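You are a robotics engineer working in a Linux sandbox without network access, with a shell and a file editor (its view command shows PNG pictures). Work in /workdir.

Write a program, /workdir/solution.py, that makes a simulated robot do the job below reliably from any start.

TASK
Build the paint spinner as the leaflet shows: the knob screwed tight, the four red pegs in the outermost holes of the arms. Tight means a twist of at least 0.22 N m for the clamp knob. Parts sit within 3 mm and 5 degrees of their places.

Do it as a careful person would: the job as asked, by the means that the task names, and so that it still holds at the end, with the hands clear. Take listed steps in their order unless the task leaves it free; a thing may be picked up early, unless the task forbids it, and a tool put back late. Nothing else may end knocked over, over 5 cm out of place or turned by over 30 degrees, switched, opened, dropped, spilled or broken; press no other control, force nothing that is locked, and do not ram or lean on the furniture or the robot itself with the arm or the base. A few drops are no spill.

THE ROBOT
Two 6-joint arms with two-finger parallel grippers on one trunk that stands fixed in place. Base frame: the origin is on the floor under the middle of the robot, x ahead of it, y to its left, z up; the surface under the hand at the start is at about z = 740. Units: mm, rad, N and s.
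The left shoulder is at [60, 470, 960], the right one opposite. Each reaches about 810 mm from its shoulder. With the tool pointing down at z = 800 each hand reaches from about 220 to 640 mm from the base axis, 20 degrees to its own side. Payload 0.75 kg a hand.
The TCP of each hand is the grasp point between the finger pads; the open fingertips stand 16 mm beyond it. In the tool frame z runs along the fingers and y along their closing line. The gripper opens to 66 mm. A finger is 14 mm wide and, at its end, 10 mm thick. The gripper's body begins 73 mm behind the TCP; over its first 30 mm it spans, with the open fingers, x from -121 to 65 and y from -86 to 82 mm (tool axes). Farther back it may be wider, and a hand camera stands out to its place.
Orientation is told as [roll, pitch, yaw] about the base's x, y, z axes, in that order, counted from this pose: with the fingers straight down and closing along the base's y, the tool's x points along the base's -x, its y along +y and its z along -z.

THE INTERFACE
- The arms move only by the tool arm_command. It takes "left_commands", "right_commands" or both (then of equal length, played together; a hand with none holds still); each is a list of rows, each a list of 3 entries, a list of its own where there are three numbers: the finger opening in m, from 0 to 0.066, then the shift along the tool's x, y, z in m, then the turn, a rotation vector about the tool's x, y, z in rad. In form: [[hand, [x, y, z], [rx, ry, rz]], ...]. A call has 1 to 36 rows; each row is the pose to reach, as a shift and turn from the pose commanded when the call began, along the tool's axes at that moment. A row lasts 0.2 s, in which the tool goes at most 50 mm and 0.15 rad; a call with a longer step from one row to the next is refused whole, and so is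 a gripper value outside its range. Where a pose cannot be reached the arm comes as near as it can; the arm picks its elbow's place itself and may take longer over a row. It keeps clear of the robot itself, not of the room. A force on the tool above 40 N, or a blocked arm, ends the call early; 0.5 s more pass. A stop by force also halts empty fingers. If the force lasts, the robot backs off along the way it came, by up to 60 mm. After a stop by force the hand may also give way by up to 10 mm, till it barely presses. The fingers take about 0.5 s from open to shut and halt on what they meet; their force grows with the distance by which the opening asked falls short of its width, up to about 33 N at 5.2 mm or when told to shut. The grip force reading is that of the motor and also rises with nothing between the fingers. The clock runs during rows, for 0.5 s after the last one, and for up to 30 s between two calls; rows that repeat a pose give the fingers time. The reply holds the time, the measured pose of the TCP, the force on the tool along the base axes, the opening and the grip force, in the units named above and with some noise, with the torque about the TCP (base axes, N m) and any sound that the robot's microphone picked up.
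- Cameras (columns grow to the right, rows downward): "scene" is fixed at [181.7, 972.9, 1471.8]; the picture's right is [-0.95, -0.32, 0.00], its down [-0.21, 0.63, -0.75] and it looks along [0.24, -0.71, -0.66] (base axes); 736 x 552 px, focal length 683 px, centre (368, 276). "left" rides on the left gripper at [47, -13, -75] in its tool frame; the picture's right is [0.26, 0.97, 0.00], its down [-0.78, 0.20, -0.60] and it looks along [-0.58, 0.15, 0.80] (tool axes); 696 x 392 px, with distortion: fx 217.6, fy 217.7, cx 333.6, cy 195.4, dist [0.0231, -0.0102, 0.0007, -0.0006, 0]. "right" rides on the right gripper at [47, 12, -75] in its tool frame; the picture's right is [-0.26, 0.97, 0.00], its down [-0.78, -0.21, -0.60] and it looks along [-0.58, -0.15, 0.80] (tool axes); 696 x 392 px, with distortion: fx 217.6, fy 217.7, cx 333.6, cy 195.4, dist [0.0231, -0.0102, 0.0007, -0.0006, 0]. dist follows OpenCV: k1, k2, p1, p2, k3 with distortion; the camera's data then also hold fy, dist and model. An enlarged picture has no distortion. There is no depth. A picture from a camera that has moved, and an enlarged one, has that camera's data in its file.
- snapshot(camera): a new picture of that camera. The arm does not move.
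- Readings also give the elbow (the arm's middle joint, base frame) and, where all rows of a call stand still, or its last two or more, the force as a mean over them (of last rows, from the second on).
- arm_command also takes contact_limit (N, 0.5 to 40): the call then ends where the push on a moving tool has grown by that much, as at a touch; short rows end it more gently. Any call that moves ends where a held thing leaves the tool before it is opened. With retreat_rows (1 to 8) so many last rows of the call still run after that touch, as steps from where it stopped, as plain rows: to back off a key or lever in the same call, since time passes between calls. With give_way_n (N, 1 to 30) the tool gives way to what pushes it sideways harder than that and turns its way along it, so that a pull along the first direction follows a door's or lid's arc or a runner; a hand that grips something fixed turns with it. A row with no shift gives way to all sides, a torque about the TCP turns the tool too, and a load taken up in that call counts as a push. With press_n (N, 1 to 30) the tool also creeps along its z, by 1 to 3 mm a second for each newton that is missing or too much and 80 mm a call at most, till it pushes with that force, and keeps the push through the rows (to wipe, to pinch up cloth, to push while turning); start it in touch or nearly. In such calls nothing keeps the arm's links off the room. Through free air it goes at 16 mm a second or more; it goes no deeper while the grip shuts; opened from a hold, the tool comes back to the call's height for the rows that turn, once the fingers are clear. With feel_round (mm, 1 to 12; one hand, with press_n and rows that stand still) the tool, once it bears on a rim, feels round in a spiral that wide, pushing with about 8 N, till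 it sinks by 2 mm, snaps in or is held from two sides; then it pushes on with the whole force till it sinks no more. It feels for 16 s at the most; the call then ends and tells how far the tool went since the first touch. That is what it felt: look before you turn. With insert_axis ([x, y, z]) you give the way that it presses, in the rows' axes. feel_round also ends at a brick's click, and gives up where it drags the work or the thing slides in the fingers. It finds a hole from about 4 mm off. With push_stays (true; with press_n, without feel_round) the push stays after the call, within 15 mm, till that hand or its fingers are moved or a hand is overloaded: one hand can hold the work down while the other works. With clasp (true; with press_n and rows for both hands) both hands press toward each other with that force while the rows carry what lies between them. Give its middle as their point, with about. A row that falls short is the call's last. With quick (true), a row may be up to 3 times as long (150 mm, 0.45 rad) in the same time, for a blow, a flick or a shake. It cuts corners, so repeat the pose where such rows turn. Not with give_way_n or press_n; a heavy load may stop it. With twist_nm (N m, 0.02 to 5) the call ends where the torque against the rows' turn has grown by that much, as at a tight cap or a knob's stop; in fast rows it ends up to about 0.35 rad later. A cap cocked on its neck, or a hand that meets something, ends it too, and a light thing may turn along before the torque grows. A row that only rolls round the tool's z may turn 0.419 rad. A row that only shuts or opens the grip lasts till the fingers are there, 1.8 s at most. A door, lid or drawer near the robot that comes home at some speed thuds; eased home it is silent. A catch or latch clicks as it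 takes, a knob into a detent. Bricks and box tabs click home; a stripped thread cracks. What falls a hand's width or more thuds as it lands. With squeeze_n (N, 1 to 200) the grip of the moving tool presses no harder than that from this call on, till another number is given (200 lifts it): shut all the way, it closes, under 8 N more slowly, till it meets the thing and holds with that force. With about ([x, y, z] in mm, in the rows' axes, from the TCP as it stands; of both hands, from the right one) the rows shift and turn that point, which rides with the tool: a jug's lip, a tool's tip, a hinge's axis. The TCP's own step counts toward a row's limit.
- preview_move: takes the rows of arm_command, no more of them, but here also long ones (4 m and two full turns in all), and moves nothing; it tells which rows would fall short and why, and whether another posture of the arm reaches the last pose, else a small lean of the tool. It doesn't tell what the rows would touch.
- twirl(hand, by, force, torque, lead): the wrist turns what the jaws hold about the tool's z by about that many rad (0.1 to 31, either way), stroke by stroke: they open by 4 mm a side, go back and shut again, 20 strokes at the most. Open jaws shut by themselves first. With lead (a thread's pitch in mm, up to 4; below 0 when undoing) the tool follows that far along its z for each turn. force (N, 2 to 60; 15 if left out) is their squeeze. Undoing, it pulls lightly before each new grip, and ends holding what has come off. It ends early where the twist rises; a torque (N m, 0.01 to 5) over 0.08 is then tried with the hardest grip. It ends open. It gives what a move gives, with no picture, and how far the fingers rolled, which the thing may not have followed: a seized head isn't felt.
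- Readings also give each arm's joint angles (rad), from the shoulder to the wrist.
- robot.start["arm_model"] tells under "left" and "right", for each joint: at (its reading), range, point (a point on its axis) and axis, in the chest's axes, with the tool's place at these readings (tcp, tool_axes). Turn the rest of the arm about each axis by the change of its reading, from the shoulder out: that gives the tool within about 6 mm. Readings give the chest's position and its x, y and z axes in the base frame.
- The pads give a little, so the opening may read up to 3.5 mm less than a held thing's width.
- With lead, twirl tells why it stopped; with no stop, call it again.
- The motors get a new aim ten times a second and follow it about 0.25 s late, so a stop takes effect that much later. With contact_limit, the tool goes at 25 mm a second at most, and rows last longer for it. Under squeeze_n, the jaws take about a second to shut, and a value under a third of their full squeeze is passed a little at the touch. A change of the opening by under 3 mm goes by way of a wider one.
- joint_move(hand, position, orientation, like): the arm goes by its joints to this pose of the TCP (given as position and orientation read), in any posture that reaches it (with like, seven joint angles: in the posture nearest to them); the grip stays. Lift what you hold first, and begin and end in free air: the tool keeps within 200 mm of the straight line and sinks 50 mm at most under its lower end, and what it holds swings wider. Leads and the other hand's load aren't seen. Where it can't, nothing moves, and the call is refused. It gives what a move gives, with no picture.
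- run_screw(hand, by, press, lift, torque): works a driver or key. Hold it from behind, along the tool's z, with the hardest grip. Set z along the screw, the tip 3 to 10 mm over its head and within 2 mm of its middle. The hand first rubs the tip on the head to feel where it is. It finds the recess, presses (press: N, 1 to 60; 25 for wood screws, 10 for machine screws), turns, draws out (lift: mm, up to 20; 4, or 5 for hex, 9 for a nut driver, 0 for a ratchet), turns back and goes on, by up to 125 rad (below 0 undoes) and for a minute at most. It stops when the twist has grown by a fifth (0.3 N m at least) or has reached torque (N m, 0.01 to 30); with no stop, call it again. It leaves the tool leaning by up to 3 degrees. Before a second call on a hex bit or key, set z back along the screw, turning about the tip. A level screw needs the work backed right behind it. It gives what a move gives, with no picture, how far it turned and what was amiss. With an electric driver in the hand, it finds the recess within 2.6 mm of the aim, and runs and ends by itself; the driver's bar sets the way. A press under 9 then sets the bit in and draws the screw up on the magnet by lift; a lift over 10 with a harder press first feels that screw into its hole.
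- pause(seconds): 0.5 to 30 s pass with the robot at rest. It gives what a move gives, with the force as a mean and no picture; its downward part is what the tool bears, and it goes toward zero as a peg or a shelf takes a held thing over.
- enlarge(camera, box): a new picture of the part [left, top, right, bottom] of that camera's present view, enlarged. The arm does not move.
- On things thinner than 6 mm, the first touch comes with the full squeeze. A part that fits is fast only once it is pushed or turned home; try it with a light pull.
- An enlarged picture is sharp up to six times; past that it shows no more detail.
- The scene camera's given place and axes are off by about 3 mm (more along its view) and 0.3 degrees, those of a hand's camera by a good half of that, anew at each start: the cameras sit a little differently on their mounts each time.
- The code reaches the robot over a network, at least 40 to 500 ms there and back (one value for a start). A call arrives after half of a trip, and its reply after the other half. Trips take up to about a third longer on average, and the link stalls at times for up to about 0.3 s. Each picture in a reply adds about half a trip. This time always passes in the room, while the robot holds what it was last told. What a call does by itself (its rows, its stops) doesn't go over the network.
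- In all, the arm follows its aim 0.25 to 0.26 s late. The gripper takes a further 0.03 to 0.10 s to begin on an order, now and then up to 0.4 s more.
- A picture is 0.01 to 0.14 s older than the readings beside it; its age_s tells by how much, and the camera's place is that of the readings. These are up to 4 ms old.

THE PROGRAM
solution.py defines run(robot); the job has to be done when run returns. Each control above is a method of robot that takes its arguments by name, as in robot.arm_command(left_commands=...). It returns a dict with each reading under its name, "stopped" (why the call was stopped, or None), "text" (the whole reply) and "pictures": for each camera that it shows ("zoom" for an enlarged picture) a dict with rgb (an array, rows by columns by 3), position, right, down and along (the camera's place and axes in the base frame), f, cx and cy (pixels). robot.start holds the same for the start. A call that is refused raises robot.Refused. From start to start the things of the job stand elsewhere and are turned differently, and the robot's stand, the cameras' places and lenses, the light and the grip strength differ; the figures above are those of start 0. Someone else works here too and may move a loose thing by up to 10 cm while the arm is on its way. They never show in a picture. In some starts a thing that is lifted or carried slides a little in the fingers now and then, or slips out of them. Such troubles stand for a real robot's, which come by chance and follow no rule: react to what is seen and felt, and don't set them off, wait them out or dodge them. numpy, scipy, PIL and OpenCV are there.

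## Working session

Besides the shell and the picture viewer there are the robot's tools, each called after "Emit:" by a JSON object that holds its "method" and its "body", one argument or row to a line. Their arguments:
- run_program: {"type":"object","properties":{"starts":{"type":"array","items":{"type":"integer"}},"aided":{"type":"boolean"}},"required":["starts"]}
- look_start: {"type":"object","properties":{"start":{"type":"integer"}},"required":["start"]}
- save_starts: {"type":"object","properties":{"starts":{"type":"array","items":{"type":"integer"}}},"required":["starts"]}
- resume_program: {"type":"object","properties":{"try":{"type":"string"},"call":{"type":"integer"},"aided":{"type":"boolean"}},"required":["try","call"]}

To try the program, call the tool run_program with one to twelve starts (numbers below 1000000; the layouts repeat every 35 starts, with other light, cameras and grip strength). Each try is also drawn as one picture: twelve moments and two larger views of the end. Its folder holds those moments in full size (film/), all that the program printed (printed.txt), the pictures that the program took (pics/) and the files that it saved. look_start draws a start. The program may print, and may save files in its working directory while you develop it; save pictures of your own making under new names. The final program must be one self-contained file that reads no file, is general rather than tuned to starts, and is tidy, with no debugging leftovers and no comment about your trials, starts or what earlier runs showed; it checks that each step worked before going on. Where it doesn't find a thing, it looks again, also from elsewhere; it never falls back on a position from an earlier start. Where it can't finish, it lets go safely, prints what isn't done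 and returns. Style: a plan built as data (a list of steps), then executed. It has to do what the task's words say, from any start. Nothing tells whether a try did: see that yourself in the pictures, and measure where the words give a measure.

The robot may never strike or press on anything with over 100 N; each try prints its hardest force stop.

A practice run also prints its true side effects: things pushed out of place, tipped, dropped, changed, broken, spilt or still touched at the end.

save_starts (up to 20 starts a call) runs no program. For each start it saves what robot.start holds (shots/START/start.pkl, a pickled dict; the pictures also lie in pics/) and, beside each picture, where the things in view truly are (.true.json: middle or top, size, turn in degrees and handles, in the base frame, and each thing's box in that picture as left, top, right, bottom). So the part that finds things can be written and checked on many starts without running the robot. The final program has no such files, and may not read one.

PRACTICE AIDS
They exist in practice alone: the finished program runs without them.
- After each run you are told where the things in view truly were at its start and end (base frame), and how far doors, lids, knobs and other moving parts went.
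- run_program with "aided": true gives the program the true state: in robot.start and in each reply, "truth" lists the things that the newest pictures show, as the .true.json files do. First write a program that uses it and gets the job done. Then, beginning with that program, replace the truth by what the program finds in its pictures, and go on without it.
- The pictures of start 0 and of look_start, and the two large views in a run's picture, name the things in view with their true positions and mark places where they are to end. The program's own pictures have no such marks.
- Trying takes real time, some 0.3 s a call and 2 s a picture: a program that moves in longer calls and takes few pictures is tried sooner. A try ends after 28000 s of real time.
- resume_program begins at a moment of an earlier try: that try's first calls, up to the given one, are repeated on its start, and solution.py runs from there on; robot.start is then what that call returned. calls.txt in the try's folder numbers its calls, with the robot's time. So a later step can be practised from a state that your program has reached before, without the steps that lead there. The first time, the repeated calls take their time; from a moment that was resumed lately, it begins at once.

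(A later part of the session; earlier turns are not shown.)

```bash
cd /workdir && ls -la . src dev tmp && cat build.py && cat src/*.py
```

```text
.:
total 56
drwxr-xr-x  9 agent agent 4096 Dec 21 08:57 .
drwxr-xr-x 22 root  root  4096 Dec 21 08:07 ..
-rwxr-xr-x  1 agent agent  444 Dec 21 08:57 build.py
drwxr-xr-x  2 agent agent 4096 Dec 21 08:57 dev
drwxr-xr-x  2 agent agent 4096 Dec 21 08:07 pics
drwxr-xr-x 19 agent agent 4096 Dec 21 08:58 runs
drwxr-xr-x 26 agent agent 4096 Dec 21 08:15 shots
-rw-r--r--  1 agent agent 9956 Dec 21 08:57 solution.py
drwxr-xr-x  2 agent agent 4096 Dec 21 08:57 src
drwxr-xr-x  3 agent agent 4096 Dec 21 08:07 start0
drwxr-xr-x  2 agent agent 4096 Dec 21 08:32 tmp

dev:
total 72
drwxr-xr-x 2 agent agent 4096 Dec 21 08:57 .
drwxr-xr-x 9 agent agent 4096 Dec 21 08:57 ..
-rw-r--r-- 1 agent agent 4899 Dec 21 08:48 arm0.py
-rw-r--r-- 1 agent agent 2858 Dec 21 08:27 cal1.py
-rw-r--r-- 1 agent agent 2046 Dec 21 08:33 cal2.py
-rw-r--r-- 1 agent agent 1574 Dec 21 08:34 cal3.py
-rw-r--r-- 1 agent agent  861 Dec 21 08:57 exp_survey.py
-rw-r--r-- 1 agent agent 2170 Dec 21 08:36 fr.py
-rw-r--r-- 1 agent agent 2009 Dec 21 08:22 geo0.py
-rw-r--r-- 1 agent agent 1321 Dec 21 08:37 kin0.py
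-rw-r--r-- 1 agent agent  737 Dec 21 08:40 plot.py
-rw-r--r-- 1 agent agent  514 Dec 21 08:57 rec.py
-rw-r--r-- 1 agent agent 8579 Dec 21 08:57 sol.py
-rw-r--r-- 1 agent agent 6222 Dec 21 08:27 v0.py

src:
total 24
drwxr-xr-x 2 agent agent 4096 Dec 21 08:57 .
drwxr-xr-x 9 agent agent 4096 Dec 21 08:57 ..
-rw-r--r-- 1 agent agent 2279 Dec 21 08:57 a_geometry.py
-rw-r--r-- 1 agent agent 6056 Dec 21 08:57 b_arm.py
-rw-r--r-- 1 agent agent  244 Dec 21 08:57 c_view.py

tmp:
total 23640
drwxr-xr-x 2 agent agent    4096 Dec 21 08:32 .
drwxr-xr-x 9 agent agent    4096 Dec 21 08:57 ..
-rw-r--r-- 1 agent agent 1273951 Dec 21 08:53 a.png
-rw-r--r-- 1 agent agent  581942 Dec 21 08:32 cal.pkl
-rw-r--r-- 1 agent agent 2100043 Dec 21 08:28 cal0left.png
-rw-r--r-- 1 agent agent 2049300 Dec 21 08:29 cal0right.png
-rw-r--r-- 1 agent agent 2013557 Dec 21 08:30 cal4left.png
-rw-r--r-- 1 agent agent 2018562 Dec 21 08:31 cal4right.png
-rw-r--r-- 1 agent agent 2062278 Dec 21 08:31 cal6left.png
-rw-r--r-- 1 agent agent 2002977 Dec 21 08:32 cal6right.png
-rw-r--r-- 1 agent agent     914 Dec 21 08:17 err0.py
-rw-r--r-- 1 agent agent    2388 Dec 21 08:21 err1.py
-rw-r--r-- 1 agent agent  168841 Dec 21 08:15 lay.png
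-rw-r--r-- 1 agent agent    1833 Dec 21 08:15 lay.py
-rw-r--r-- 1 agent agent 3233807 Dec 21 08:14 s0.png
-rw-r--r-- 1 agent agent 3257077 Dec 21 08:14 s1.png
-rw-r--r-- 1 agent agent 3392250 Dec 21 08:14 s2.png
#!/usr/bin/env python3
"""build.py [dev files...]: concatenates src/*.py (+ dev files) into solution.py; also writes dev/sol.py (src only) for imports"""
import sys,glob
s=''.join(open(f).read() for f in sorted(glob.glob('/workdir/src/*.py')))
open('/workdir/dev/sol.py','w').write(s)
open('/workdir/solution.py','w').write(s+''.join('\n'+open(f).read() for f in sys.argv[1:]))
compile(open('/workdir/solution.py').read(),'solution.py','exec')
"""Builds the paint spinner: foot, bowl, bearing, hub, two arms, knob and four pegs.

The hands first calibrate their joints and cameras from pictures of the bench.  Every part is
then found by fitting its edges, measured again in the fingers and checked after it is set.
Lengths are in mm, angles in rad; a pose is a 4 x 4 matrix.
"""
import itertools

import cv2
import numpy as np
from scipy import sparse
from scipy.optimize import least_squares
from scipy.spatial.transform import Rotation

BOARD_Z = 746.0
TABLE_Z = 740.0
UP = np.array([0.0, 0.0, 1.0])
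FINGERS_DOWN = np.diag([-1.0, 1.0, -1.0])


class Trouble(Exception):
    """A step did not work out."""


# ---------------------------------------------------------------- geometry

def pose(R=np.eye(3), p=(0, 0, 0)):
    T = np.eye(4)
    T[:3, :3], T[:3, 3] = R, p
    return T


def inv(T):
    return pose(T[:3, :3].T, -T[:3, :3].T @ T[:3, 3])


def apply(T, points):
    return np.asarray(points, float) @ T[:3, :3].T + T[:3, 3]


def rot(vector):
    return cv2.Rodrigues(np.array(vector, float))[0]


def rotvec(R):
    return Rotation.from_matrix(R[:3, :3]).as_rotvec()


def rot_y(a):
    c, s = np.cos(a), np.sin(a)
    return np.array([[c, 0, s], [0, 1, 0], [-s, 0, c]])


def rot_z(a):
    c, s = np.cos(a), np.sin(a)
    return np.array([[c, -s, 0], [s, c, 0], [0, 0, 1]])


def norm(v):
    return float(np.linalg.norm(v))


def unit(v):
    return np.asarray(v, float) / (norm(v) + 1e-12)


def wrap(a, period=2 * np.pi):
    return (a + period / 2) % period - period / 2


def heading(v):
    return float(np.arctan2(v[1], v[0]))


def angle(a, b):
    return float(np.arccos(np.clip(unit(a) @ unit(b), -1, 1)))


def swing(a, b):
    """The smallest rotation that takes direction a to direction b."""
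    return rot(unit(np.cross(a, b)) * angle(a, b))


def shifted(T, d):
    return pose(T[:3, :3], T[:3, 3] + d)


def nudged(T, x):
    """T after a small shift x[:3] and turn x[3:] in its own axes."""
    return T @ pose(rot(x[3:6]), x[:3])


def upright(x, y, z, yaw=0.0):
    return pose(rot_z(yaw), (x, y, z))


def tool_pose(p, yaw=0.0, lean=0.0):
    """Fingers down, then leaning so that they point ahead along the heading yaw."""
    return pose(rot_z(yaw) @ rot_y(-lean) @ FINGERS_DOWN, p)


# ---------------------------------------------------------------- arms

SHOULDER = {"left": np.array([60.0, 470, 960]), "right": np.array([60.0, -470, 960])}
ELBOW = np.array([59.55, 0, 300])
FOREARM = 300.0
HAND = 199.7
JOINT_LOW = np.array([-3.0, -1.75, 0.33, -1.5, 0.2, -2.95])
JOINT_HIGH = np.array([3.0, 1.2, 3.0, 1.5, 2.12, 2.95])
DEAD_BAND = np.array([1.8, 15.0, 4.5, 1.5, 3.0, 3.0]) * 1e-3
USUAL_SAG = np.array([0.0, 14.0, 5.0, 0.0, -1.5, 0.0]) * 1e-3
WIDE_OPEN = 66.0


def forward(side, q):
    R = rot_z(q[0]) @ rot_y(q[1])
    p = SHOULDER[side] + R @ ELBOW
    R = R @ rot_y(q[2])
    p = p + R[:, 2] * FOREARM
    R = R @ rot_z(q[3]) @ rot_y(q[4]) @ rot_z(q[5])
    return pose(R, p + R[:, 2] * HAND)


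def inverse(side, T):
    """Joint angles for a tool pose, elbow up; out of reach, the elbow comes out straight."""
    wrist = T[:3, 3] - HAND * T[:3, 2] - SHOULDER[side]
    upper, kink = norm(ELBOW), np.arctan2(ELBOW[0], ELBOW[2])
    bend = np.arccos(np.clip((wrist @ wrist - upper ** 2 - FOREARM ** 2) / (2 * upper * FOREARM), -1, 1))
    lift = (np.arctan2(np.hypot(wrist[0], wrist[1]), wrist[2])
            - np.arctan2(FOREARM * np.sin(bend), upper + FOREARM * np.cos(bend)))
    M = (rot_z(heading(wrist)) @ rot_y(lift + bend)).T @ T[:3, :3]
    return np.array([heading(wrist), lift - kink, bend + kink, np.arctan2(M[1, 2], M[0, 2]),
                     np.arccos(np.clip(M[2, 2], -1, 1)), np.arctan2(M[2, 1], -M[2, 0])])


def read_pose(reply, side):
    R = Rotation.from_euler("xyz", reply[side + "_orientation"]).as_matrix() @ FINGERS_DOWN
    return pose(R, reply[side + "_position"])


class Arm:
    """One arm, moved in true poses: joint offsets, sag and friction are made up for."""

    def __init__(self, robot, side):
        self.robot, self.side = robot, side
        self.sign = 1 if side == "left" else -1
        self.offsets = np.zeros(6)
        self.given_mount = inv(read_pose(robot.start, side)) @ camera_pose(robot.start["pictures"][side])
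        self.mount = self.given_mount
        self.opening = WIDE_OPEN
        self.read(robot.start)
        self.command = self.q.copy()
        self.lead = np.zeros(6)
        self.slack = np.zeros(6)

    def read(self, reply):
        self.q = inverse(self.side, read_pose(reply, self.side))
        self.width = reply[self.side + "_opening"]
        self.force = np.array(reply.get(self.side + "_mean force", reply[self.side + "_contact_force"]))
        self.stopped = reply["stopped"]
        self.reply = reply

    @property
    def T(self):
        return forward(self.side, self.q + self.offsets)

    def joints(self, T):
        return inverse(self.side, T) - self.offsets

    def reaches(self, T, margin=0.0):
        q = self.joints(T)
        return bool(np.all(q > JOINT_LOW + margin) and np.all(q < JOINT_HIGH - margin))

    def send(self, rows, **options):
        self.read(self.robot.arm_command(**{self.side + "_commands": rows}, **options))
        if self.stopped:
            self.take_up()

    def take_up(self):
        """Notes that the robot has made the measured pose the commanded one."""
        self.command = self.q.copy()
        self.lead = -USUAL_SAG
        self.slack = np.clip(USUAL_SAG, -DEAD_BAND, DEAD_BAND)

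    def follow(self, path, free=True):
        """Runs along true poses, a row each.  In free air it learns how the joints trail."""
        for first in range(0, len(path), 34):
            base, start, rows = inv(forward(self.side, self.command)), self.q, []
            q, slack = self.q, self.slack
            for T in path[first:first + 34]:
                step = self.joints(T) - q
                q = q + step
                slack = np.clip(slack + step * DEAD_BAND / 0.002, -DEAD_BAND, DEAD_BAND)
                self.command = q + self.lead + slack
                D = base @ forward(self.side, self.command)
                rows.append([self.opening / 1000, list(D[:3, 3] / 1000), list(rotvec(D))])
            self.send(rows + rows[-1:])
            if self.stopped:
                return False
            self.slack = slack
            if free:
                moved = (abs(self.q - start) > 0.003) & (np.sign(step) == np.sign(self.q - start))
                self.lead = self.lead + np.where(moved, 0.6 * (self.command - self.q - slack - self.lead), 0)
                rest = self.command - self.q - self.lead
                self.slack = np.clip(rest, -DEAD_BAND, DEAD_BAND)
                self.lead = self.lead + 0.6 * (rest - self.slack)
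        return True

    def line(self, goal, speed):
        """Poses on the straight way to goal, eased at both ends; speed is in mm a row."""
        start = self.T
        q0, q1 = inverse(self.side, start), inverse(self.side, goal)
        turn = max(norm(rotvec(inv(start) @ goal)), abs(q1[5] - q0[5]))
        rows = max(norm(goal[:3, 3] - start[:3, 3]) / speed, turn / min(0.1, speed * 0.005))
        count = int(np.ceil(rows)) + (2 if rows > 2 else 0) or 1
        pace = np.minimum(np.minimum(np.arange(1, count + 1), np.arange(count, 0, -1)), 3.0)
        path = []
        for s in np.cumsum(pace) / pace.sum():
            R = start[:3, :3] @ rot(rotvec(inv(start) @ goal) * s)
            if turn > 1.5:
                R = forward(self.side, q0 + s * (q1 - q0))[:3, :3]
            path.append(pose(R, start[:3, 3] + s * (goal[:3, 3] - start[:3, 3])))
        return path

    def move(self, goal, speed=30.0, free=True):
        return self.follow(self.line(goal, speed), free)

    def settle(self, goal, within=0.7, tries=6, speed=8.0):
        """Moves to goal and corrects till the readings agree with it."""
        for _ in range(tries):
            if not self.move(goal, speed):
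                return False
            if norm(self.T[:3, 3] - goal[:3, 3]) < within:
                break
        return True

    def fingers(self, opening, **options):
        self.opening = float(np.clip(opening, 0, WIDE_OPEN))
        self.send([[self.opening / 1000, [0, 0, 0], [0, 0, 0]]] * 2, **options)
        return self.width


# ---------------------------------------------------------------- pictures

def camera_pose(picture):
    u, _, v = np.linalg.svd(np.array([picture["right"], picture["down"], picture["along"]]).T)
    return pose(u @ v, picture["position"])
```

```bash
cd /workdir && cat dev/rec.py dev/exp_survey.py && cat dev/v0.py
```

```text
# ---- dev recorder
import pickle as _pk, traceback as _tb, time as _time
class Recorder:
    def __init__(s,robot): s.r=robot;s.start=robot.start;s.Refused=robot.Refused;s.log=[('start',{},robot.start)];s.n=0;s.truth=robot.start.get('truth')
    def __getattr__(s,name):
        def call(**kw):
            r=getattr(s.r,name)(**kw);s.n+=1;s.log.append((name,kw,r))
            if r.get('truth'): s.truth=r['truth']
            return r
        return call
    def save(s): _pk.dump(s.log,open('log.pkl','wb'))
SURVEY={'left':[(300,560,1000,0,.15),(420,520,1000,0,.5),(400,250,980,-.2,.5),(280,250,1000,.5,.1),(300,60,960,-.9,.1),(430,90,960,-.5,.45),(400,200,940,-1.7,0)],
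'right':[(290,-350,1000,0,.15),(430,-330,1000,-.2,.5),(480,-250,950,-1.0,.1),(290,-170,1000,-.3,.15),(430,-90,960,.4,.5),(300,-60,960,.9,.1),(420,-220,940,1.7,0)]}
def run(robot):
    robot=Recorder(robot)
    try:
        A={h:Arm(robot,h) for h in('left','right')}
        for a in A.values(): a.move(tool_pose((260,a.sign*520,1030)))
        robot.snapshot(camera='scene')
        for h,a in A.items():
            for k,(x,y,z,yaw,lean) in enumerate(SURVEY[h]):
                a.move(tool_pose((x,y,z),yaw,lean));robot.snapshot(camera=h)
                if k in(3,4): robot.enlarge(camera=h,box=[235,100,435,213])
            a.move(tool_pose((260,a.sign*520,1030)))
    finally: robot.save()
import numpy as np, cv2, json, pickle
from scipy.spatial.transform import Rotation as Ro
from scipy.optimize import least_squares
np.set_printoptions(precision=2,suppress=True,linewidth=200)
def pose(R=np.eye(3),p=(0,0,0)):
    T=np.eye(4);T[:3,:3]=R;T[:3,3]=p;return T
def inv(T): return pose(T[:3,:3].T,-T[:3,:3].T@T[:3,3])
def rot(v): return cv2.Rodrigues(np.asarray(v,float))[0]
def rv(R): return Ro.from_matrix(R[:3,:3]).as_rotvec()
def app(T,P): return P@T[:3,:3].T+T[:3,3]
R0=np.diag([-1.,1,-1])
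def Rof(o): return Ro.from_euler('xyz',o).as_matrix()@R0
class Cam:
    def __init__(s,c):
        s.rgb=c['rgb'];s.f=c['f'];s.fy=c.get('fy',c['f']);s.c=np.array([c['cx'],c['cy']]);s.d=np.array(c.get('dist',[0]*5),float)
        R=np.array([c['right'],c['down'],c['along']]).T;u,_,v=np.linalg.svd(R);s.T=pose(u@v,c['position'])
        s.img=cv2.GaussianBlur(s.rgb.astype(np.float32),(0,0),0.7)
    def px(s,X):
        z=np.maximum(X[...,2],1e-3);x=X[...,0]/z;y=X[...,1]/z
        k1,k2,p1,p2,_=s.d;r2=np.minimum(x*x+y*y,4);g=1+k1*r2+k2*r2*r2
        return np.stack([s.f*(x*g+2*p1*x*y+p2*(r2+2*x*x)),s.fy*(y*g+p1*(r2+2*y*y)+2*p2*x*y)],-1)+s.c
def circ(x,y,z,r,step):
    n=max(10,int(6.28*r/step));a=np.arange(n)*2*np.pi/n
    return np.c_[x+r*np.cos(a),y+r*np.sin(a),z+0*a],np.c_[-np.sin(a),np.cos(a),0*a]
def line(a,b,step):
    a=np.array(a,float);b=np.array(b,float);L=np.linalg.norm(b-a);n=max(1,int(L/step));t=(np.arange(n)+.5)/n
    return a+t[:,None]*(b-a),np.tile((b-a)/L,(n,1))
def hit_cyl(P,E,x,y,z0,z1,r):
    D=E-P;o=P[:,:2]-[x,y];a=(D[:,:2]**2).sum(1)+1e-12;b=(o*D[:,:2]).sum(1);c=(o*o).sum(1)-r*r;q=b*b-a*c;sq=np.sqrt(np.maximum(q,0))
    dz=np.where(abs(D[:,2])<1e-9,1e-9,D[:,2]);ta=(z0-P[:,2])/dz;tb=(z1-P[:,2])/dz
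    lo=np.maximum(np.maximum((-b-sq)/a,np.minimum(ta,tb)),0);hi=np.minimum(np.minimum((-b+sq)/a,np.maximum(ta,tb)),1)
    return (q>0)&(hi>lo)
def hit_box(P,E,lo,hi):
    D=E-P;D=np.where(abs(D)<1e-9,1e-9,D);a=(lo-P)/D;b=(hi-P)/D
    return np.minimum(np.maximum(a,b).min(1),1)>np.maximum(np.minimum(a,b).max(1),0)
class Shape:
    def __init__(s,circles=(),sides=(),boxes=(),cyls=(),wall=None):
        s.circles,s.sides,s.boxes,s.cyls,s.wall=circles,sides,boxes,cyls,wall
    def hides(s,P,E,m=-0.25):
        h=np.zeros(len(P),bool)
        for x,y,z0,z1,r in s.cyls: h|=hit_cyl(P,E,x,y,z0-m,z1+m,r+m)
        for lo,hi in s.boxes: h|=hit_box(P,E,np.array(lo)-m,np.array(hi)+m)
        if s.wall:
            ri,ro,z=s.wall;t=(z-P[:,2])/(E[2]-P[:,2]);Q=P+t[:,None]*(E-P);ins=np.hypot(P[:,0],P[:,1])<ri+.1
            h|=np.where(ins,(t>1e-4)&(np.hypot(Q[:,0],Q[:,1])>ri-1),hit_cyl(P,E,0,0,0,z+m,ro+m))
        return h
    def edges(s,E,step):
        L=[circ(*c,step) for c in s.circles]
        for x,y,z0,z1,r0,r1 in s.sides:
            d=E[:2]-[x,y];n=np.linalg.norm(d);k=(r0+(r1-r0)*(E[2]-z0)/(z1-z0))/max(n,1e-6)
            if abs(k)<.95:
                for sg in(-1,1):
                    a=np.arctan2(d[1],d[0])+sg*np.arccos(k);c,si=np.cos(a),np.sin(a)
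                    L.append(line((x+r0*c,y+r0*si,z0),(x+r1*c,y+r1*si,z1),step))
        for lo,hi in s.boxes:
            B=np.array([lo,hi],float)
            for ax in range(3):
                o=[k for k in range(3) if k!=ax]
                for i in(0,1):
                    for j in(0,1):
                        a=B[0].copy();a[o[0]]=B[i,o[0]];a[o[1]]=B[j,o[1]];b=a.copy();b[ax]=B[1,ax];L.append(line(a,b,step))
        P=np.vstack([l[0] for l in L]);Tn=np.vstack([l[1] for l in L]);idx=np.concatenate([[i]*len(l[0]) for i,l in enumerate(L)])
        k=~s.hides(P,E);return P[k],Tn[k],idx[k]
def bar(L,w,h,holes,r): return Shape(circles=[(x,0,h,r) for x in holes],boxes=[((-L,-w,0),(L,w,h))])
SH={'spinner foot':Shape(circles=[(0,0,0,65),(0,0,17,65),(0,0,62,4.5)],sides=[(0,0,35,60,5.8,5.8)],cyls=[(0,0,0,17,65),(0,0,17,34,20),(0,0,34,60,5.8)]),
'splash bowl':Shape(circles=[(0,0,84,125),(0,0,84,122),(0,0,12,21),(0,0,12,25)],wall=(122,125,84)),
'ball bearing':Shape(circles=[(0,0,10,13.4),(0,0,10,9.1),(0,0,10,6.2)],cyls=[(0,0,0,10,16)]),
'blue spinner arm':bar(105,10,12,(-92,-58,58,92),4.5),'orange spinner arm':bar(105,10,12,(-92,-58,0,58,92),4.5),'peg holder':bar(100,18,14,(-75,-25,25,75),4.7),
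'carrier peg':Shape(circles=[(0,0,10.5,8)],sides=[(0,0,10.5,32,8,8),(0,0,32,40,8,3.6)],cyls=[(0,0,10.5,32,8)]),
'clamp knob':Shape(circles=[(0,0,0,17),(0,0,16.5,17)],sides=[(0,0,0,16.5,17,17)],cyls=[(0,0,0,16.5,17)]),
'spinner board':Shape(boxes=[((-450,-180,5.9),(450,180,6))])}
def sample(img,U): return cv2.remap(img,U[...,0].astype(np.float32),U[...,1].astype(np.float32),cv2.INTER_LINEAR,borderMode=cv2.BORDER_REPLICATE)
def profile(cam,u,n,w,st=0.5):
    s=np.arange(-w-1,w+1+st/2,st);t=np.c_[-n[:,1],n[:,0]]
    I=sum(sample(cam.img,u[:,None]+s[None,:,None]*n[:,None]+k*t[:,None]) for k in(-1,0,1))/3
    g=np.linalg.norm(I[:,2:]-I[:,:-2],axis=2)/(2*st);return s[1:-1],g
def search(cam,u,n,w,thr=5):
    s,g=profile(cam,u,n,w)
    pk=(g[:,1:-1]>=g[:,:-2])&(g[:,1:-1]>g[:,2:])&(g[:,1:-1]>thr)
    sc=np.where(pk,np.minimum(g[:,1:-1],30)**.7*np.exp(-.5*(s[1:-1]/(0.6*w))**2),0);j=sc.argmax(1)+1;i=np.arange(len(u))
    a,b,c=g[i,j-1],g[i,j],g[i,j+1];off=s[j]+0.5*.5*(a-c)/np.minimum(a-2*b+c,-1e-6)
    return off,sc.max(1)>0
def model(cam,Tc,objs,mask,pxstep=3):
    out=[]
    for k,(sh,T) in enumerate(objs):
        E=app(inv(T),Tc[:3,3]);P,Tn,idx=sh.edges(E,max(1.0,np.linalg.norm(E)/cam.f*pxstep));W=app(T,P);ok=np.ones(len(P),bool)
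        for j,(s2,T2) in enumerate(objs):
            if j!=k and s2 is not SH['spinner board']: ok&=~s2.hides(app(inv(T2),W),app(inv(T2),Tc[:3,3]),1.0)
        X=app(inv(Tc),W);u=cam.px(X);d=cam.px(app(inv(Tc),W+.1*Tn@T[:3,:3].T))-u;d/=np.linalg.norm(d,axis=1,keepdims=True)+1e-12
        H,Wd=cam.rgb.shape[:2];ok&=(X[:,2]>20)&(u[:,0]>3)&(u[:,0]<Wd-4)&(u[:,1]>3)&(u[:,1]<H-4)
        if mask is not None: ok[ok]&=~mask[u[ok,1].astype(int),u[ok,0].astype(int)]
        out.append((P[ok],u[ok],np.c_[d[ok,1],-d[ok,0]],idx[ok]))
    return out
def draw(cam,M,z=2):
    im=cv2.resize(cam.rgb[...,::-1],None,fx=z,fy=z,interpolation=cv2.INTER_CUBIC)
    for m in M:
        for u in m[1]: cv2.circle(im,(int((u[0]+.5)*z),int((u[1]+.5)*z)),1,(0,255,0),-1)
    return im
```

```bash
cd /workdir && cat dev/cal1.py dev/cal2.py dev/cal3.py; cat dev/arm0.py; ls runs/010_start0 runs/010_start0/pics; cat shots/0/pics/000_scene.true.json | head -60
```

```text
import sys;sys.path.insert(0,'dev')
from v0 import *
def truth(s):
    T={}
    for c in ('scene','left','right'):
        for t in json.load(open(f'shots/{s}/pics/000_{c}.true.json'))['things']:
            if t['name'] in SH and not t['tilt']: T[(t['name'],tuple(t['centre']))]=(SH[t['name']],pose(rot([0,0,np.radians(t['yaw'])]),[*t['centre'][:2],t['foot_top_z'][0]]))
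    return list(T.values())
def fitcam(cam,Tc,objs,mask,ws):
    for w in ws:
        M=model(cam,Tc,objs,mask);W=np.vstack([app(T,m[0]) for m,(s,T) in zip(M,objs)]);u=np.vstack([m[1] for m in M]);n=np.vstack([m[2] for m in M])
        wt=np.concatenate([np.full(len(m[0]),.3 if s is SH['spinner board'] else 1) for m,(s,T) in zip(M,objs)])
        off,ok=search(cam,u,n,w);tg=u+off[:,None]*n
        f=lambda x:np.r_[(wt*((cam.px(app(inv(Tc@pose(rot(x[3:]),x[:3])),W))-tg)*n).sum(1))[ok],x[:3]*.1]
        r=least_squares(f,np.zeros(6),loss='cauchy',f_scale=w/5,x_scale=[1,1,1,.005,.005,.005],max_nfev=8);Tc=Tc@pose(rot(r.x[3:]),r.x[:3])
    return Tc,np.mean(ok&(abs(off)<1))
def coarse(cam,Ttool,Tc,objs,mask):
    g=cv2.GaussianBlur(cam.img,(0,0),1.2);gx=cv2.Sobel(g,-1,1,0)/8;gy=cv2.Sobel(g,-1,0,1)/8
    A=np.dstack([(gx*gx).sum(2),(gx*gy).sum(2),(gy*gy).sum(2)]);A[mask]=0
    A=A/(A[...,:1]+A[...,2:]+25);A=cv2.GaussianBlur(A,(0,0),1.5)
    M=model(cam,Tc,objs,mask,6);W=np.vstack([app(T,m[0]) for m,(s,T) in zip(M,objs)]);n=np.vstack([m[2] for m in M])
    a=np.radians(np.arange(-7,7.1,1));C=[]
    for x in a:
        for y in a:
            for z in a:
                T=Ttool@pose(rot([x,y,z]))@inv(Ttool)@Tc
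                v=sample(A,cam.px(app(inv(T),W))[None])[0];C.append(((v[:,0]*(n[:,0]**2-.4)+2*v[:,1]*n[:,0]*n[:,1]+v[:,2]*(n[:,1]**2-.4)).sum(),T))
    C.sort(key=lambda c:-c[0]);return [c[1] for c in C[:12:4]]
if __name__=='__main__':
  OUT={}
  for s in(0,4,6):
    L=pickle.load(open(f'runs/005_start{s}/log.pkl','rb'));objs=truth(s)
    for h in('left','right'):
        S=[l for l in L if l[0]==h and l[3]=='cal']
        mask=cv2.dilate((np.percentile([l[2]['rgb'].max(2) for l in S],80,axis=0)<85).astype(np.uint8),np.ones((7,7)))>0
        res=[];ims=[]
        for _,r,pic,_ in S:
            cam=Cam(pic);Tt=pose(Rof(r[h+'_orientation']),r[h+'_position'])
            Tc,q=max([fitcam(cam,T,objs,mask,(10,8,6,4,3,2,2)) for T in coarse(cam,Tt,cam.T,objs,mask)],key=lambda a:a[1])
            Ttrue=Tc@inv(cam.T)@Tt;D=inv(Tt)@Ttrue
            res.append((r,cam.T,Tc,q));ims.append(draw(cam,model(cam,Tc,objs,mask),1))
            if s==0: print(s,h,'%.2f'%q,np.array(r[h+'_joint angles'])[[0,1,3,4,5,6]],'dp',Ttrue[:3,3]-Tt[:3,3],'dr',np.degrees(rv(Ttrue@inv(Tt))),'tool',np.degrees(rv(D)))
        OUT[s,h]=res
        cv2.imwrite(f'tmp/cal{s}{h}.png',np.vstack([np.hstack(ims[i*2:i*2+2]) for i in range(3)]))
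  pickle.dump(OUT,open('tmp/cal.pkl','wb'))
import sys;sys.path.insert(0,'dev')
from v0 import *
OUT=pickle.load(open('tmp/cal.pkl','rb'))
J=[0,1,3,4,5,6]
def fk(am,q):
    T=np.eye(4);A=[];P=[]
    for j in J:
        a=np.array(am['axis'][j]);a/=np.linalg.norm(a);p=np.array(am['point'][j])+[0,0,960];A.append(T[:3,:3]@a);P.append(app(T,p))
        R=rot(a*(q[j]-am['at'][j]));T=T@pose(R,p-R@p)
    return np.array(A),np.array(P),T@pose(np.array(am['tool_axes']).T,np.array(am['tcp'])+[0,0,960])
for (s,h),res in OUT.items():
    st=pickle.load(open(f'shots/{s}/start.pkl','rb'));am=st['arm_model'][h]
    D=[]
    for r,Tr,Tc,q in res:
        if q<.7: continue
        A,P,Tf=fk(am,r[h+'_joint angles']);Tt=pose(Rof(r[h+'_orientation']),r[h+'_position'])
        G=np.array([np.cross(c-P[j],[0,0,-1])@A[j]/1000 for j,c in enumerate([P[0],(P[2]+2*P[4]+Tt[:3,3])/4,(2*P[4]+Tt[:3,3]+P[2])/4,(P[5]),(P[5]),P[5]])])
        D.append((A,P,Tt,Tr,Tc,G,Tf,r))
    if h=='left' and s==0: print('fk err',np.array([d[6][:3,3]-d[2][:3,3] for d in D]).std(0)); print(np.array([ (inv(d[2])@d[3])[:3,3] for d in D]).mean(0),(inv(D[0][2])@D[0][3]).round(4))
    def pred(x,d):
        A,P,Tt,Tr,Tc,G=d[:6];T=np.eye(4);dq=x[:6]+x[12:18]*G
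        for j in range(6):
            R=rot(A[j]*dq[j]);T=T@pose(R,P[j]-R@P[j])
        return pose(rot(x[21:24]),x[18:21])@T@Tt@pose(rot(x[9:12]),x[6:9])@inv(Tt)@Tr
    def f(x,sig):
        o=[]
        for d in D:
            Tp=pred(x,d);o+=list((Tp[:3,3]-d[4][:3,3])/.5)+list(np.degrees(rv(Tp@inv(d[4])))/.15)
        return np.r_[o,x/sig]
    e=1e-6
    for name,sig in(('offs',[.1]*6+[e]*18),('offs+mount',[.1]*6+[3]*3+[.004]*3+[e]*6+[1]*3+[.002]*3),('+grav',[.1]*6+[3]*3+[.004]*3+[.1]*6+[1]*3+[.002]*3),('+free mount',[.1]*6+[10]*3+[.1]*3+[.1]*6+[1]*3+[.002]*3)):
        sig=np.array(sig);r=least_squares(f,np.zeros(24),args=(sig,),x_scale=sig,loss='soft_l1');R=r.fun[:-24].reshape(-1,6)*[.5,.5,.5,.15,.15,.15]
        x=r.x;print(s,h,name,len(D),'rms',R.std(0),'dq',np.degrees(x[:6]),'mount',x[6:9],np.degrees(x[9:12]),'g',np.degrees(x[12:18])[[1,2,4]])
import sys;sys.path.insert(0,'dev')
from v0 import *
OUT=pickle.load(open('tmp/cal.pkl','rb'))
exec(open('dev/cal2.py').read().split("OUT=pickle")[1].split("for (s,h)")[0].split('\n',1)[1])
for (s,h),res in OUT.items():
    st=pickle.load(open(f'shots/{s}/start.pkl','rb'));am=st['arm_model'][h]
    D=[];qp=np.array(st[h+'_joint angles'])
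    for r,Tr,Tc,q in res:
        qq=np.array(r[h+'_joint angles']);S=np.clip((qq-qp)[J]/.02,-1,1);qp=qq
        if q<.7: continue
        A,P,Tf=fk(am,r[h+'_joint angles']);Tt=pose(Rof(r[h+'_orientation']),r[h+'_position'])
        G=np.array([np.cross(c-P[j],[0,0,-1])@A[j]/1000 for j,c in enumerate([P[0],(P[2]+2*P[4]+Tt[:3,3])/4,(2*P[4]+Tt[:3,3]+P[2])/4,(P[5]),(P[5]),P[5]])])
        D.append((A,P,Tt,Tr,Tc,G,S,r))
    def pred(x,d):
        A,P,Tt,Tr,Tc,G,S=d[:7];T=np.eye(4);dq=x[:6]+x[12:18]*G+x[24:30]*S;dq[4]+=x[30]*np.tanh(G[4]/.01)
        for j in range(6):
            R=rot(A[j]*dq[j]);T=T@pose(R,P[j]-R@P[j])
        return pose(rot(x[21:24]),x[18:21])@T@Tt@pose(rot(x[9:12]),x[6:9])@inv(Tt)@Tr
    def f(x,sig):
        o=[]
        for d in D:
            Tp=pred(x,d);o+=list((Tp[:3,3]-d[4][:3,3])/.5)+list(np.degrees(rv(Tp@inv(d[4])))/.15)
        return np.r_[o,x/sig]
    sig=np.array([.1]*6+[3]*3+[.004]*3+[.1]*6+[1]*3+[.002]*3+[.02]*7);r=least_squares(f,np.zeros(31),args=(sig,),x_scale=sig,loss='soft_l1');R=r.fun[:-31].reshape(-1,6)*[.5,.5,.5,.15,.15,.15]
    x=r.x;print(s,h,'rms',R.std(0),'dq',np.degrees(x[:6]),'mount',x[6:9],np.degrees(x[9:12]),'g',np.degrees(x[12:18])[[1,2,4]],'bl',np.degrees(x[24:]))
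import pickle, numpy as np, cv2
from scipy.spatial.transform import Rotation as Ro
np.set_printoptions(precision=1,suppress=True,linewidth=200)
def pose(R=np.eye(3),p=(0,0,0)):
    T=np.eye(4);T[:3,:3]=R;T[:3,3]=p;return T
def inv(T): return pose(T[:3,:3].T,-T[:3,:3].T@T[:3,3])
def rot(v): return cv2.Rodrigues(np.asarray(v,float))[0]
def rv(R): return Ro.from_matrix(R[:3,:3]).as_rotvec()
def app(T,P): return P@T[:3,:3].T+T[:3,3]
R0=np.diag([-1.,1,-1])
def Rof(o): return Ro.from_euler('xyz',o).as_matrix()@R0
def Rz(a): c,s=np.cos(a),np.sin(a);return np.array([[c,-s,0],[s,c,0],[0,0,1]])
def Ry(a): c,s=np.cos(a),np.sin(a);return np.array([[c,0,s],[0,1,0],[-s,0,c]])
SH={'left':np.array([60.,470,960]),'right':np.array([60.,-470,960])}
def fk(h,q):
    R=Rz(q[0])@Ry(q[1]);p=SH[h]+R@[59.55,0,300];R=R@Ry(q[2]);p=p+R[:,2]*300;R=R@Rz(q[3])@Ry(q[4])@Rz(q[5]);return pose(R,p+R[:,2]*199.7)
def ik(h,T):
    W=T[:3,3]-199.7*T[:3,2]-SH[h];a=np.arctan2(W[1],W[0]);r=np.hypot(W[0],W[1]);d=np.linalg.norm(W);L1=np.hypot(59.55,300);b=np.arctan2(59.55,300)
    e=np.arccos(np.clip((d*d-L1*L1-9e4)/(600*L1),-1,1));u=np.arctan2(r,W[2])-np.arctan2(300*np.sin(e),L1+300*np.cos(e))
    M=(Rz(a)@Ry(u+e)).T@T[:3,:3]
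    return np.array([a,u-b,e+b,np.arctan2(M[1,2],M[0,2]),np.arccos(np.clip(M[2,2],-1,1)),np.arctan2(M[2,1],-M[2,0])])
BAND=np.array([1.8,15,4.5,1.5,3,3])*1e-3
class Arm:
    def __init__(s,robot,h,off):
        s.robot,s.h,s.off=robot,h,np.array(off,float);s.op=66;s.read(robot.start);s.cmd=s.q.copy();s.bias=np.zeros(6);s.e=np.zeros(6)
    def read(s,r):
        s.r=r;s.q=ik(s.h,pose(Rof(r[s.h+'_orientation']),r[s.h+'_position']));s.T=fk(s.h,s.q+s.off);s.w=r[s.h+'_opening'];s.F=np.array(r[s.h+'_contact_force'])
    def move(s,T,op=None,step=35,hold=1,learn=True,**kw):
        if op is not None: s.op=op
        D=inv(s.T)@T;n=int(max(1,np.ceil(np.linalg.norm(D[:3,3])/step),np.ceil(np.linalg.norm(rv(D))/(step*.003))))
        C=fk(s.h,s.cmd);rows=[];qp=s.q;e=s.e.copy();q0=s.q.copy()
        for k in range(1,n+1):
            q=ik(s.h,s.T@pose(rot(rv(D)*k/n),D[:3,3]*k/n))-s.off
            e=np.clip(e+(q-qp)*BAND/.002,-BAND,BAND);last=q-qp;qp=q;c=q+s.bias+e;X=inv(C)@fk(s.h,c);rows.append([s.op/1000,list(X[:3,3]/1000),list(rv(X))])
        r=s.robot.arm_command(**{s.h+'_commands':rows+[rows[-1]]*hold},**kw);s.cmd=c;s.read(r)
        if r['stopped']:
            print('STOP',r['stopped']);s.cmd=s.q.copy();s.e=np.clip(-s.bias,-BAND,BAND);return r
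        if learn:
            moved=(abs(s.q-q0)>.003)&(np.sign(last)==np.sign(s.q-q0))
            s.bias+=np.where(moved,.6*(c-s.q-e-s.bias),0);x=c-s.q-s.bias;s.e=np.clip(x,-BAND,BAND);s.bias+=.6*(x-s.e)
        else: s.e=e
        return r
    def go(s,T,op=None,tol=.7,n=6,**kw):
        E=[]
        for k in range(n):
            r=s.move(T,op,**kw);e=s.T[:3,3]-T[:3,3];E.append(e)
            if np.linalg.norm(e)<tol:break
        print('go',T[:3,3],[round(float(np.linalg.norm(e)),1) for e in E],'e',e,'F',s.F)
        return r
    def grip(s,op,**kw):
        s.op=op;r=s.robot.arm_command(**{s.h+'_commands':[[op/1000,[0,0,0],[0,0,0]]]*3},**kw);s.read(r);print('grip',s.w,r[s.h+'_grasp_force'],r['stopped']);return r
    def raw(s,rows,**kw):
        r=s.robot.arm_command(**{s.h+'_commands':rows},**kw);s.read(r);print('raw',s.T[:3,3],s.F,[l for l in r['text'].split('\n') if not l.startswith(('left','right','chest','time'))]);return r
    def resync(s):
        s.cmd=s.q+s.bias;s.e=np.zeros(6)
def down(p,yaw=0,lean=0): return pose(Rz(yaw)@Ry(-lean)@R0,p)
OFF={0:{'left':[-.08,-.09,.21,0,-.87,2.28],'right':[-1.27,-.68,.76,4.26,-1.12,-1.91]},4:{'left':[2.07,-.19,-.17,-5.88,.89,-.38],'right':[.15,.58,-.23,-.43,-.89,3.9]},6:{'left':[-.42,-.04,-.31,1.12,.73,-.46],'right':[-.26,-.05,-.08,.23,.45,2.37]}}
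def tr(robot,*names):
    r=robot.snapshot(camera='scene');o=[t for t in r['truth'] if any(n in t['name'] for n in names)]
    print('   TRUTH',[(t['name'],t['centre'],t['yaw'],t['tilt']) for t in o]);return o
def say(r): print('   SAY',[l for l in r['text'].split('\n') if not l.startswith(('left','right','chest','time'))])
def pick(A,xy,ztip,yaw,op,zup=900):
    A.go(down([*xy,zup],yaw),op=op,n=1);A.go(down([*xy,ztip+16+25],yaw),n=2);A.go(down([*xy,ztip+16],yaw),step=10,n=4);g=A.T[:3,3].copy();A.grip(0);A.go(down([*xy,zup],yaw),n=1,step=15);return g-[*xy,ztip+16]
def place(A,xy,ztip,yaw,op,depth,zup=900,over=4,name=''):
    A.go(down([*xy,zup],yaw),n=1,step=15);A.go(down([*xy,ztip+16+depth+15],yaw),n=2);A.robot.snapshot(camera=A.h);A.go(down([*xy,ztip+16+depth+3],yaw),n=5,step=5)
    for z in np.r_[np.arange(depth,0,-4),0,-over]:
        r=A.move(down([*xy,ztip+16+z],yaw),learn=False,step=3);print('  z',z,A.T[:3,3]-[*xy,ztip+16],A.F);say(r) if 'sound' in r['text'] or 'hear' in r['text'] else 0
    tr(A.robot,name);A.grip(op);A.go(down([*xy,zup],yaw),n=1);tr(A.robot,name);A.robot.snapshot(camera=A.h)
runs/010_start0:
calls.txt
film
film.png
log.pkl
pics
printed.txt
solution.py

runs/010_start0/pics:
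000_left.json
000_left.png
000_right.json
000_right.png
000_scene.json
000_scene.png
004_scene.json
004_scene.png
006_left.json
006_left.png
008_left.json
008_left.png
011_left.json
011_left.png
013_left.json
013_left.png
014_zoom.json
014_zoom.png
017_left.json
017_left.png
018_zoom.json
018_zoom.png
020_left.json
020_left.png
023_left.json
023_left.png
027_right.json
027_right.png
029_right.json
029_right.png
032_right.json
032_right.png
034_right.json
034_right.png
035_zoom.json
035_zoom.png
038_right.json
038_right.png
039_zoom.json
039_zoom.png
041_right.json
041_right.png
044_right.json
044_right.png
{"time_s": 0.0, "things": [{"name": "spinner foot", "centre": [351.0, 153.0, 777.0], "size": [130.0, 130.0, 62.0], "yaw": 6.0, "tilt": 0, "foot_top_z": [746.0, 808.0], "box": [393, 238, 475, 300]}, {"name": "splash bowl", "centre": [455.0, 456.0, 788.0], "size": [250.0, 250.0, 84.0], "yaw": 16.0, "tilt": 0, "foot_top_z": [746.0, 830.0], "box": [195, 288, 395, 479]}, {"name": "ball bearing", "centre": [421.0, -148.0, 751.0], "size": [32.0, 32.0, 10.0], "yaw": -161.0, "tilt": 0, "foot_top_z": [746.0, 756.0], "box": [429, 160, 446, 173]}, {"name": "spinner hub", "centre": [310.0, -215.0, 772.0], "size": [48.0, 48.0, 53.0], "yaw": 97.0, "tilt": 0, "foot_top_z": [746.0, 799.0], "box": [488, 137, 514, 168]}, {"name": "blue spinner arm", "centre": [468.0, 30.0, 752.0], "size": [210.0, 20.0, 12.0], "yaw": 175.0, "tilt": 0, "foot_top_z": [746.0, 758.0], "box": [332, 194, 445, 233]}, {"name": "orange spinner arm", "centre": [495.0, -312.0, 752.0], "size": [210.0, 20.0, 12.0], "yaw": -3.0, "tilt": 0, "foot_top_z": [746.0, 758.0], "box": [375, 108, 471, 135]}, {"name": "carrier peg", "centre": [485.0, 169.0, 766.0], "size": [16.0, 16.0, 40.0], "yaw": 154.0, "tilt": 0, "foot_top_z":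 [746.0, 786.0], "box": [347, 241, 357, 263]}, {"name": "carrier peg", "centre": [590.0, -44.0, 766.0], "size": [16.0, 16.0, 40.0], "yaw": -94.0, "tilt": 0, "foot_top_z": [746.0, 786.0], "box": [333, 163, 341, 183]}, {"name": "carrier peg", "centre": [314.0, -14.0, 766.0], "size": [16.0, 16.0, 40.0], "yaw": 11.0, "tilt": 0, "foot_top_z": [746.0, 786.0], "box": [473, 198, 484, 219]}, {"name": "carrier peg", "centre": [610.0, 87.0, 766.0], "size": [16.0, 16.0, 40.0], "yaw": -25.0, "tilt": 0, "foot_top_z": [746.0, 786.0], "box": [295, 200, 305, 220]}, {"name": "clamp knob", "centre": [605.0, -177.0, 755.0], "size": [34.0, 34.0, 18.0], "yaw": 69.0, "tilt": 0, "foot_top_z": [746.0, 764.0], "box": [345, 135, 362, 151]}, {"name": "spinner board", "centre": [441.0, 133.0, 743.0], "size": [900.0, 360.0, 6.0], "yaw": -91.0, "tilt": 0, "foot_top_z": [740.0, 746.0], "box": [137, 114, 536, 527]}, {"name": "peg holder", "centre": [541.0, -159.0, 753.0], "size": [200.0, 36.0, 14.0], "yaw": -91.0, "tilt": 0, "foot_top_z": [746.0, 760.0], "box": [355, 125, 392, 184]}, {"name": "spinner leaflet", "centre": [747.0, 127.0, 873.0], "size": [420.0, 193.0, 265.0], "yaw": -89.0, "tilt": 0, "foot_top_z": [740.0, 1005.0], "box": [83, 27, 315, 309]}]}
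```

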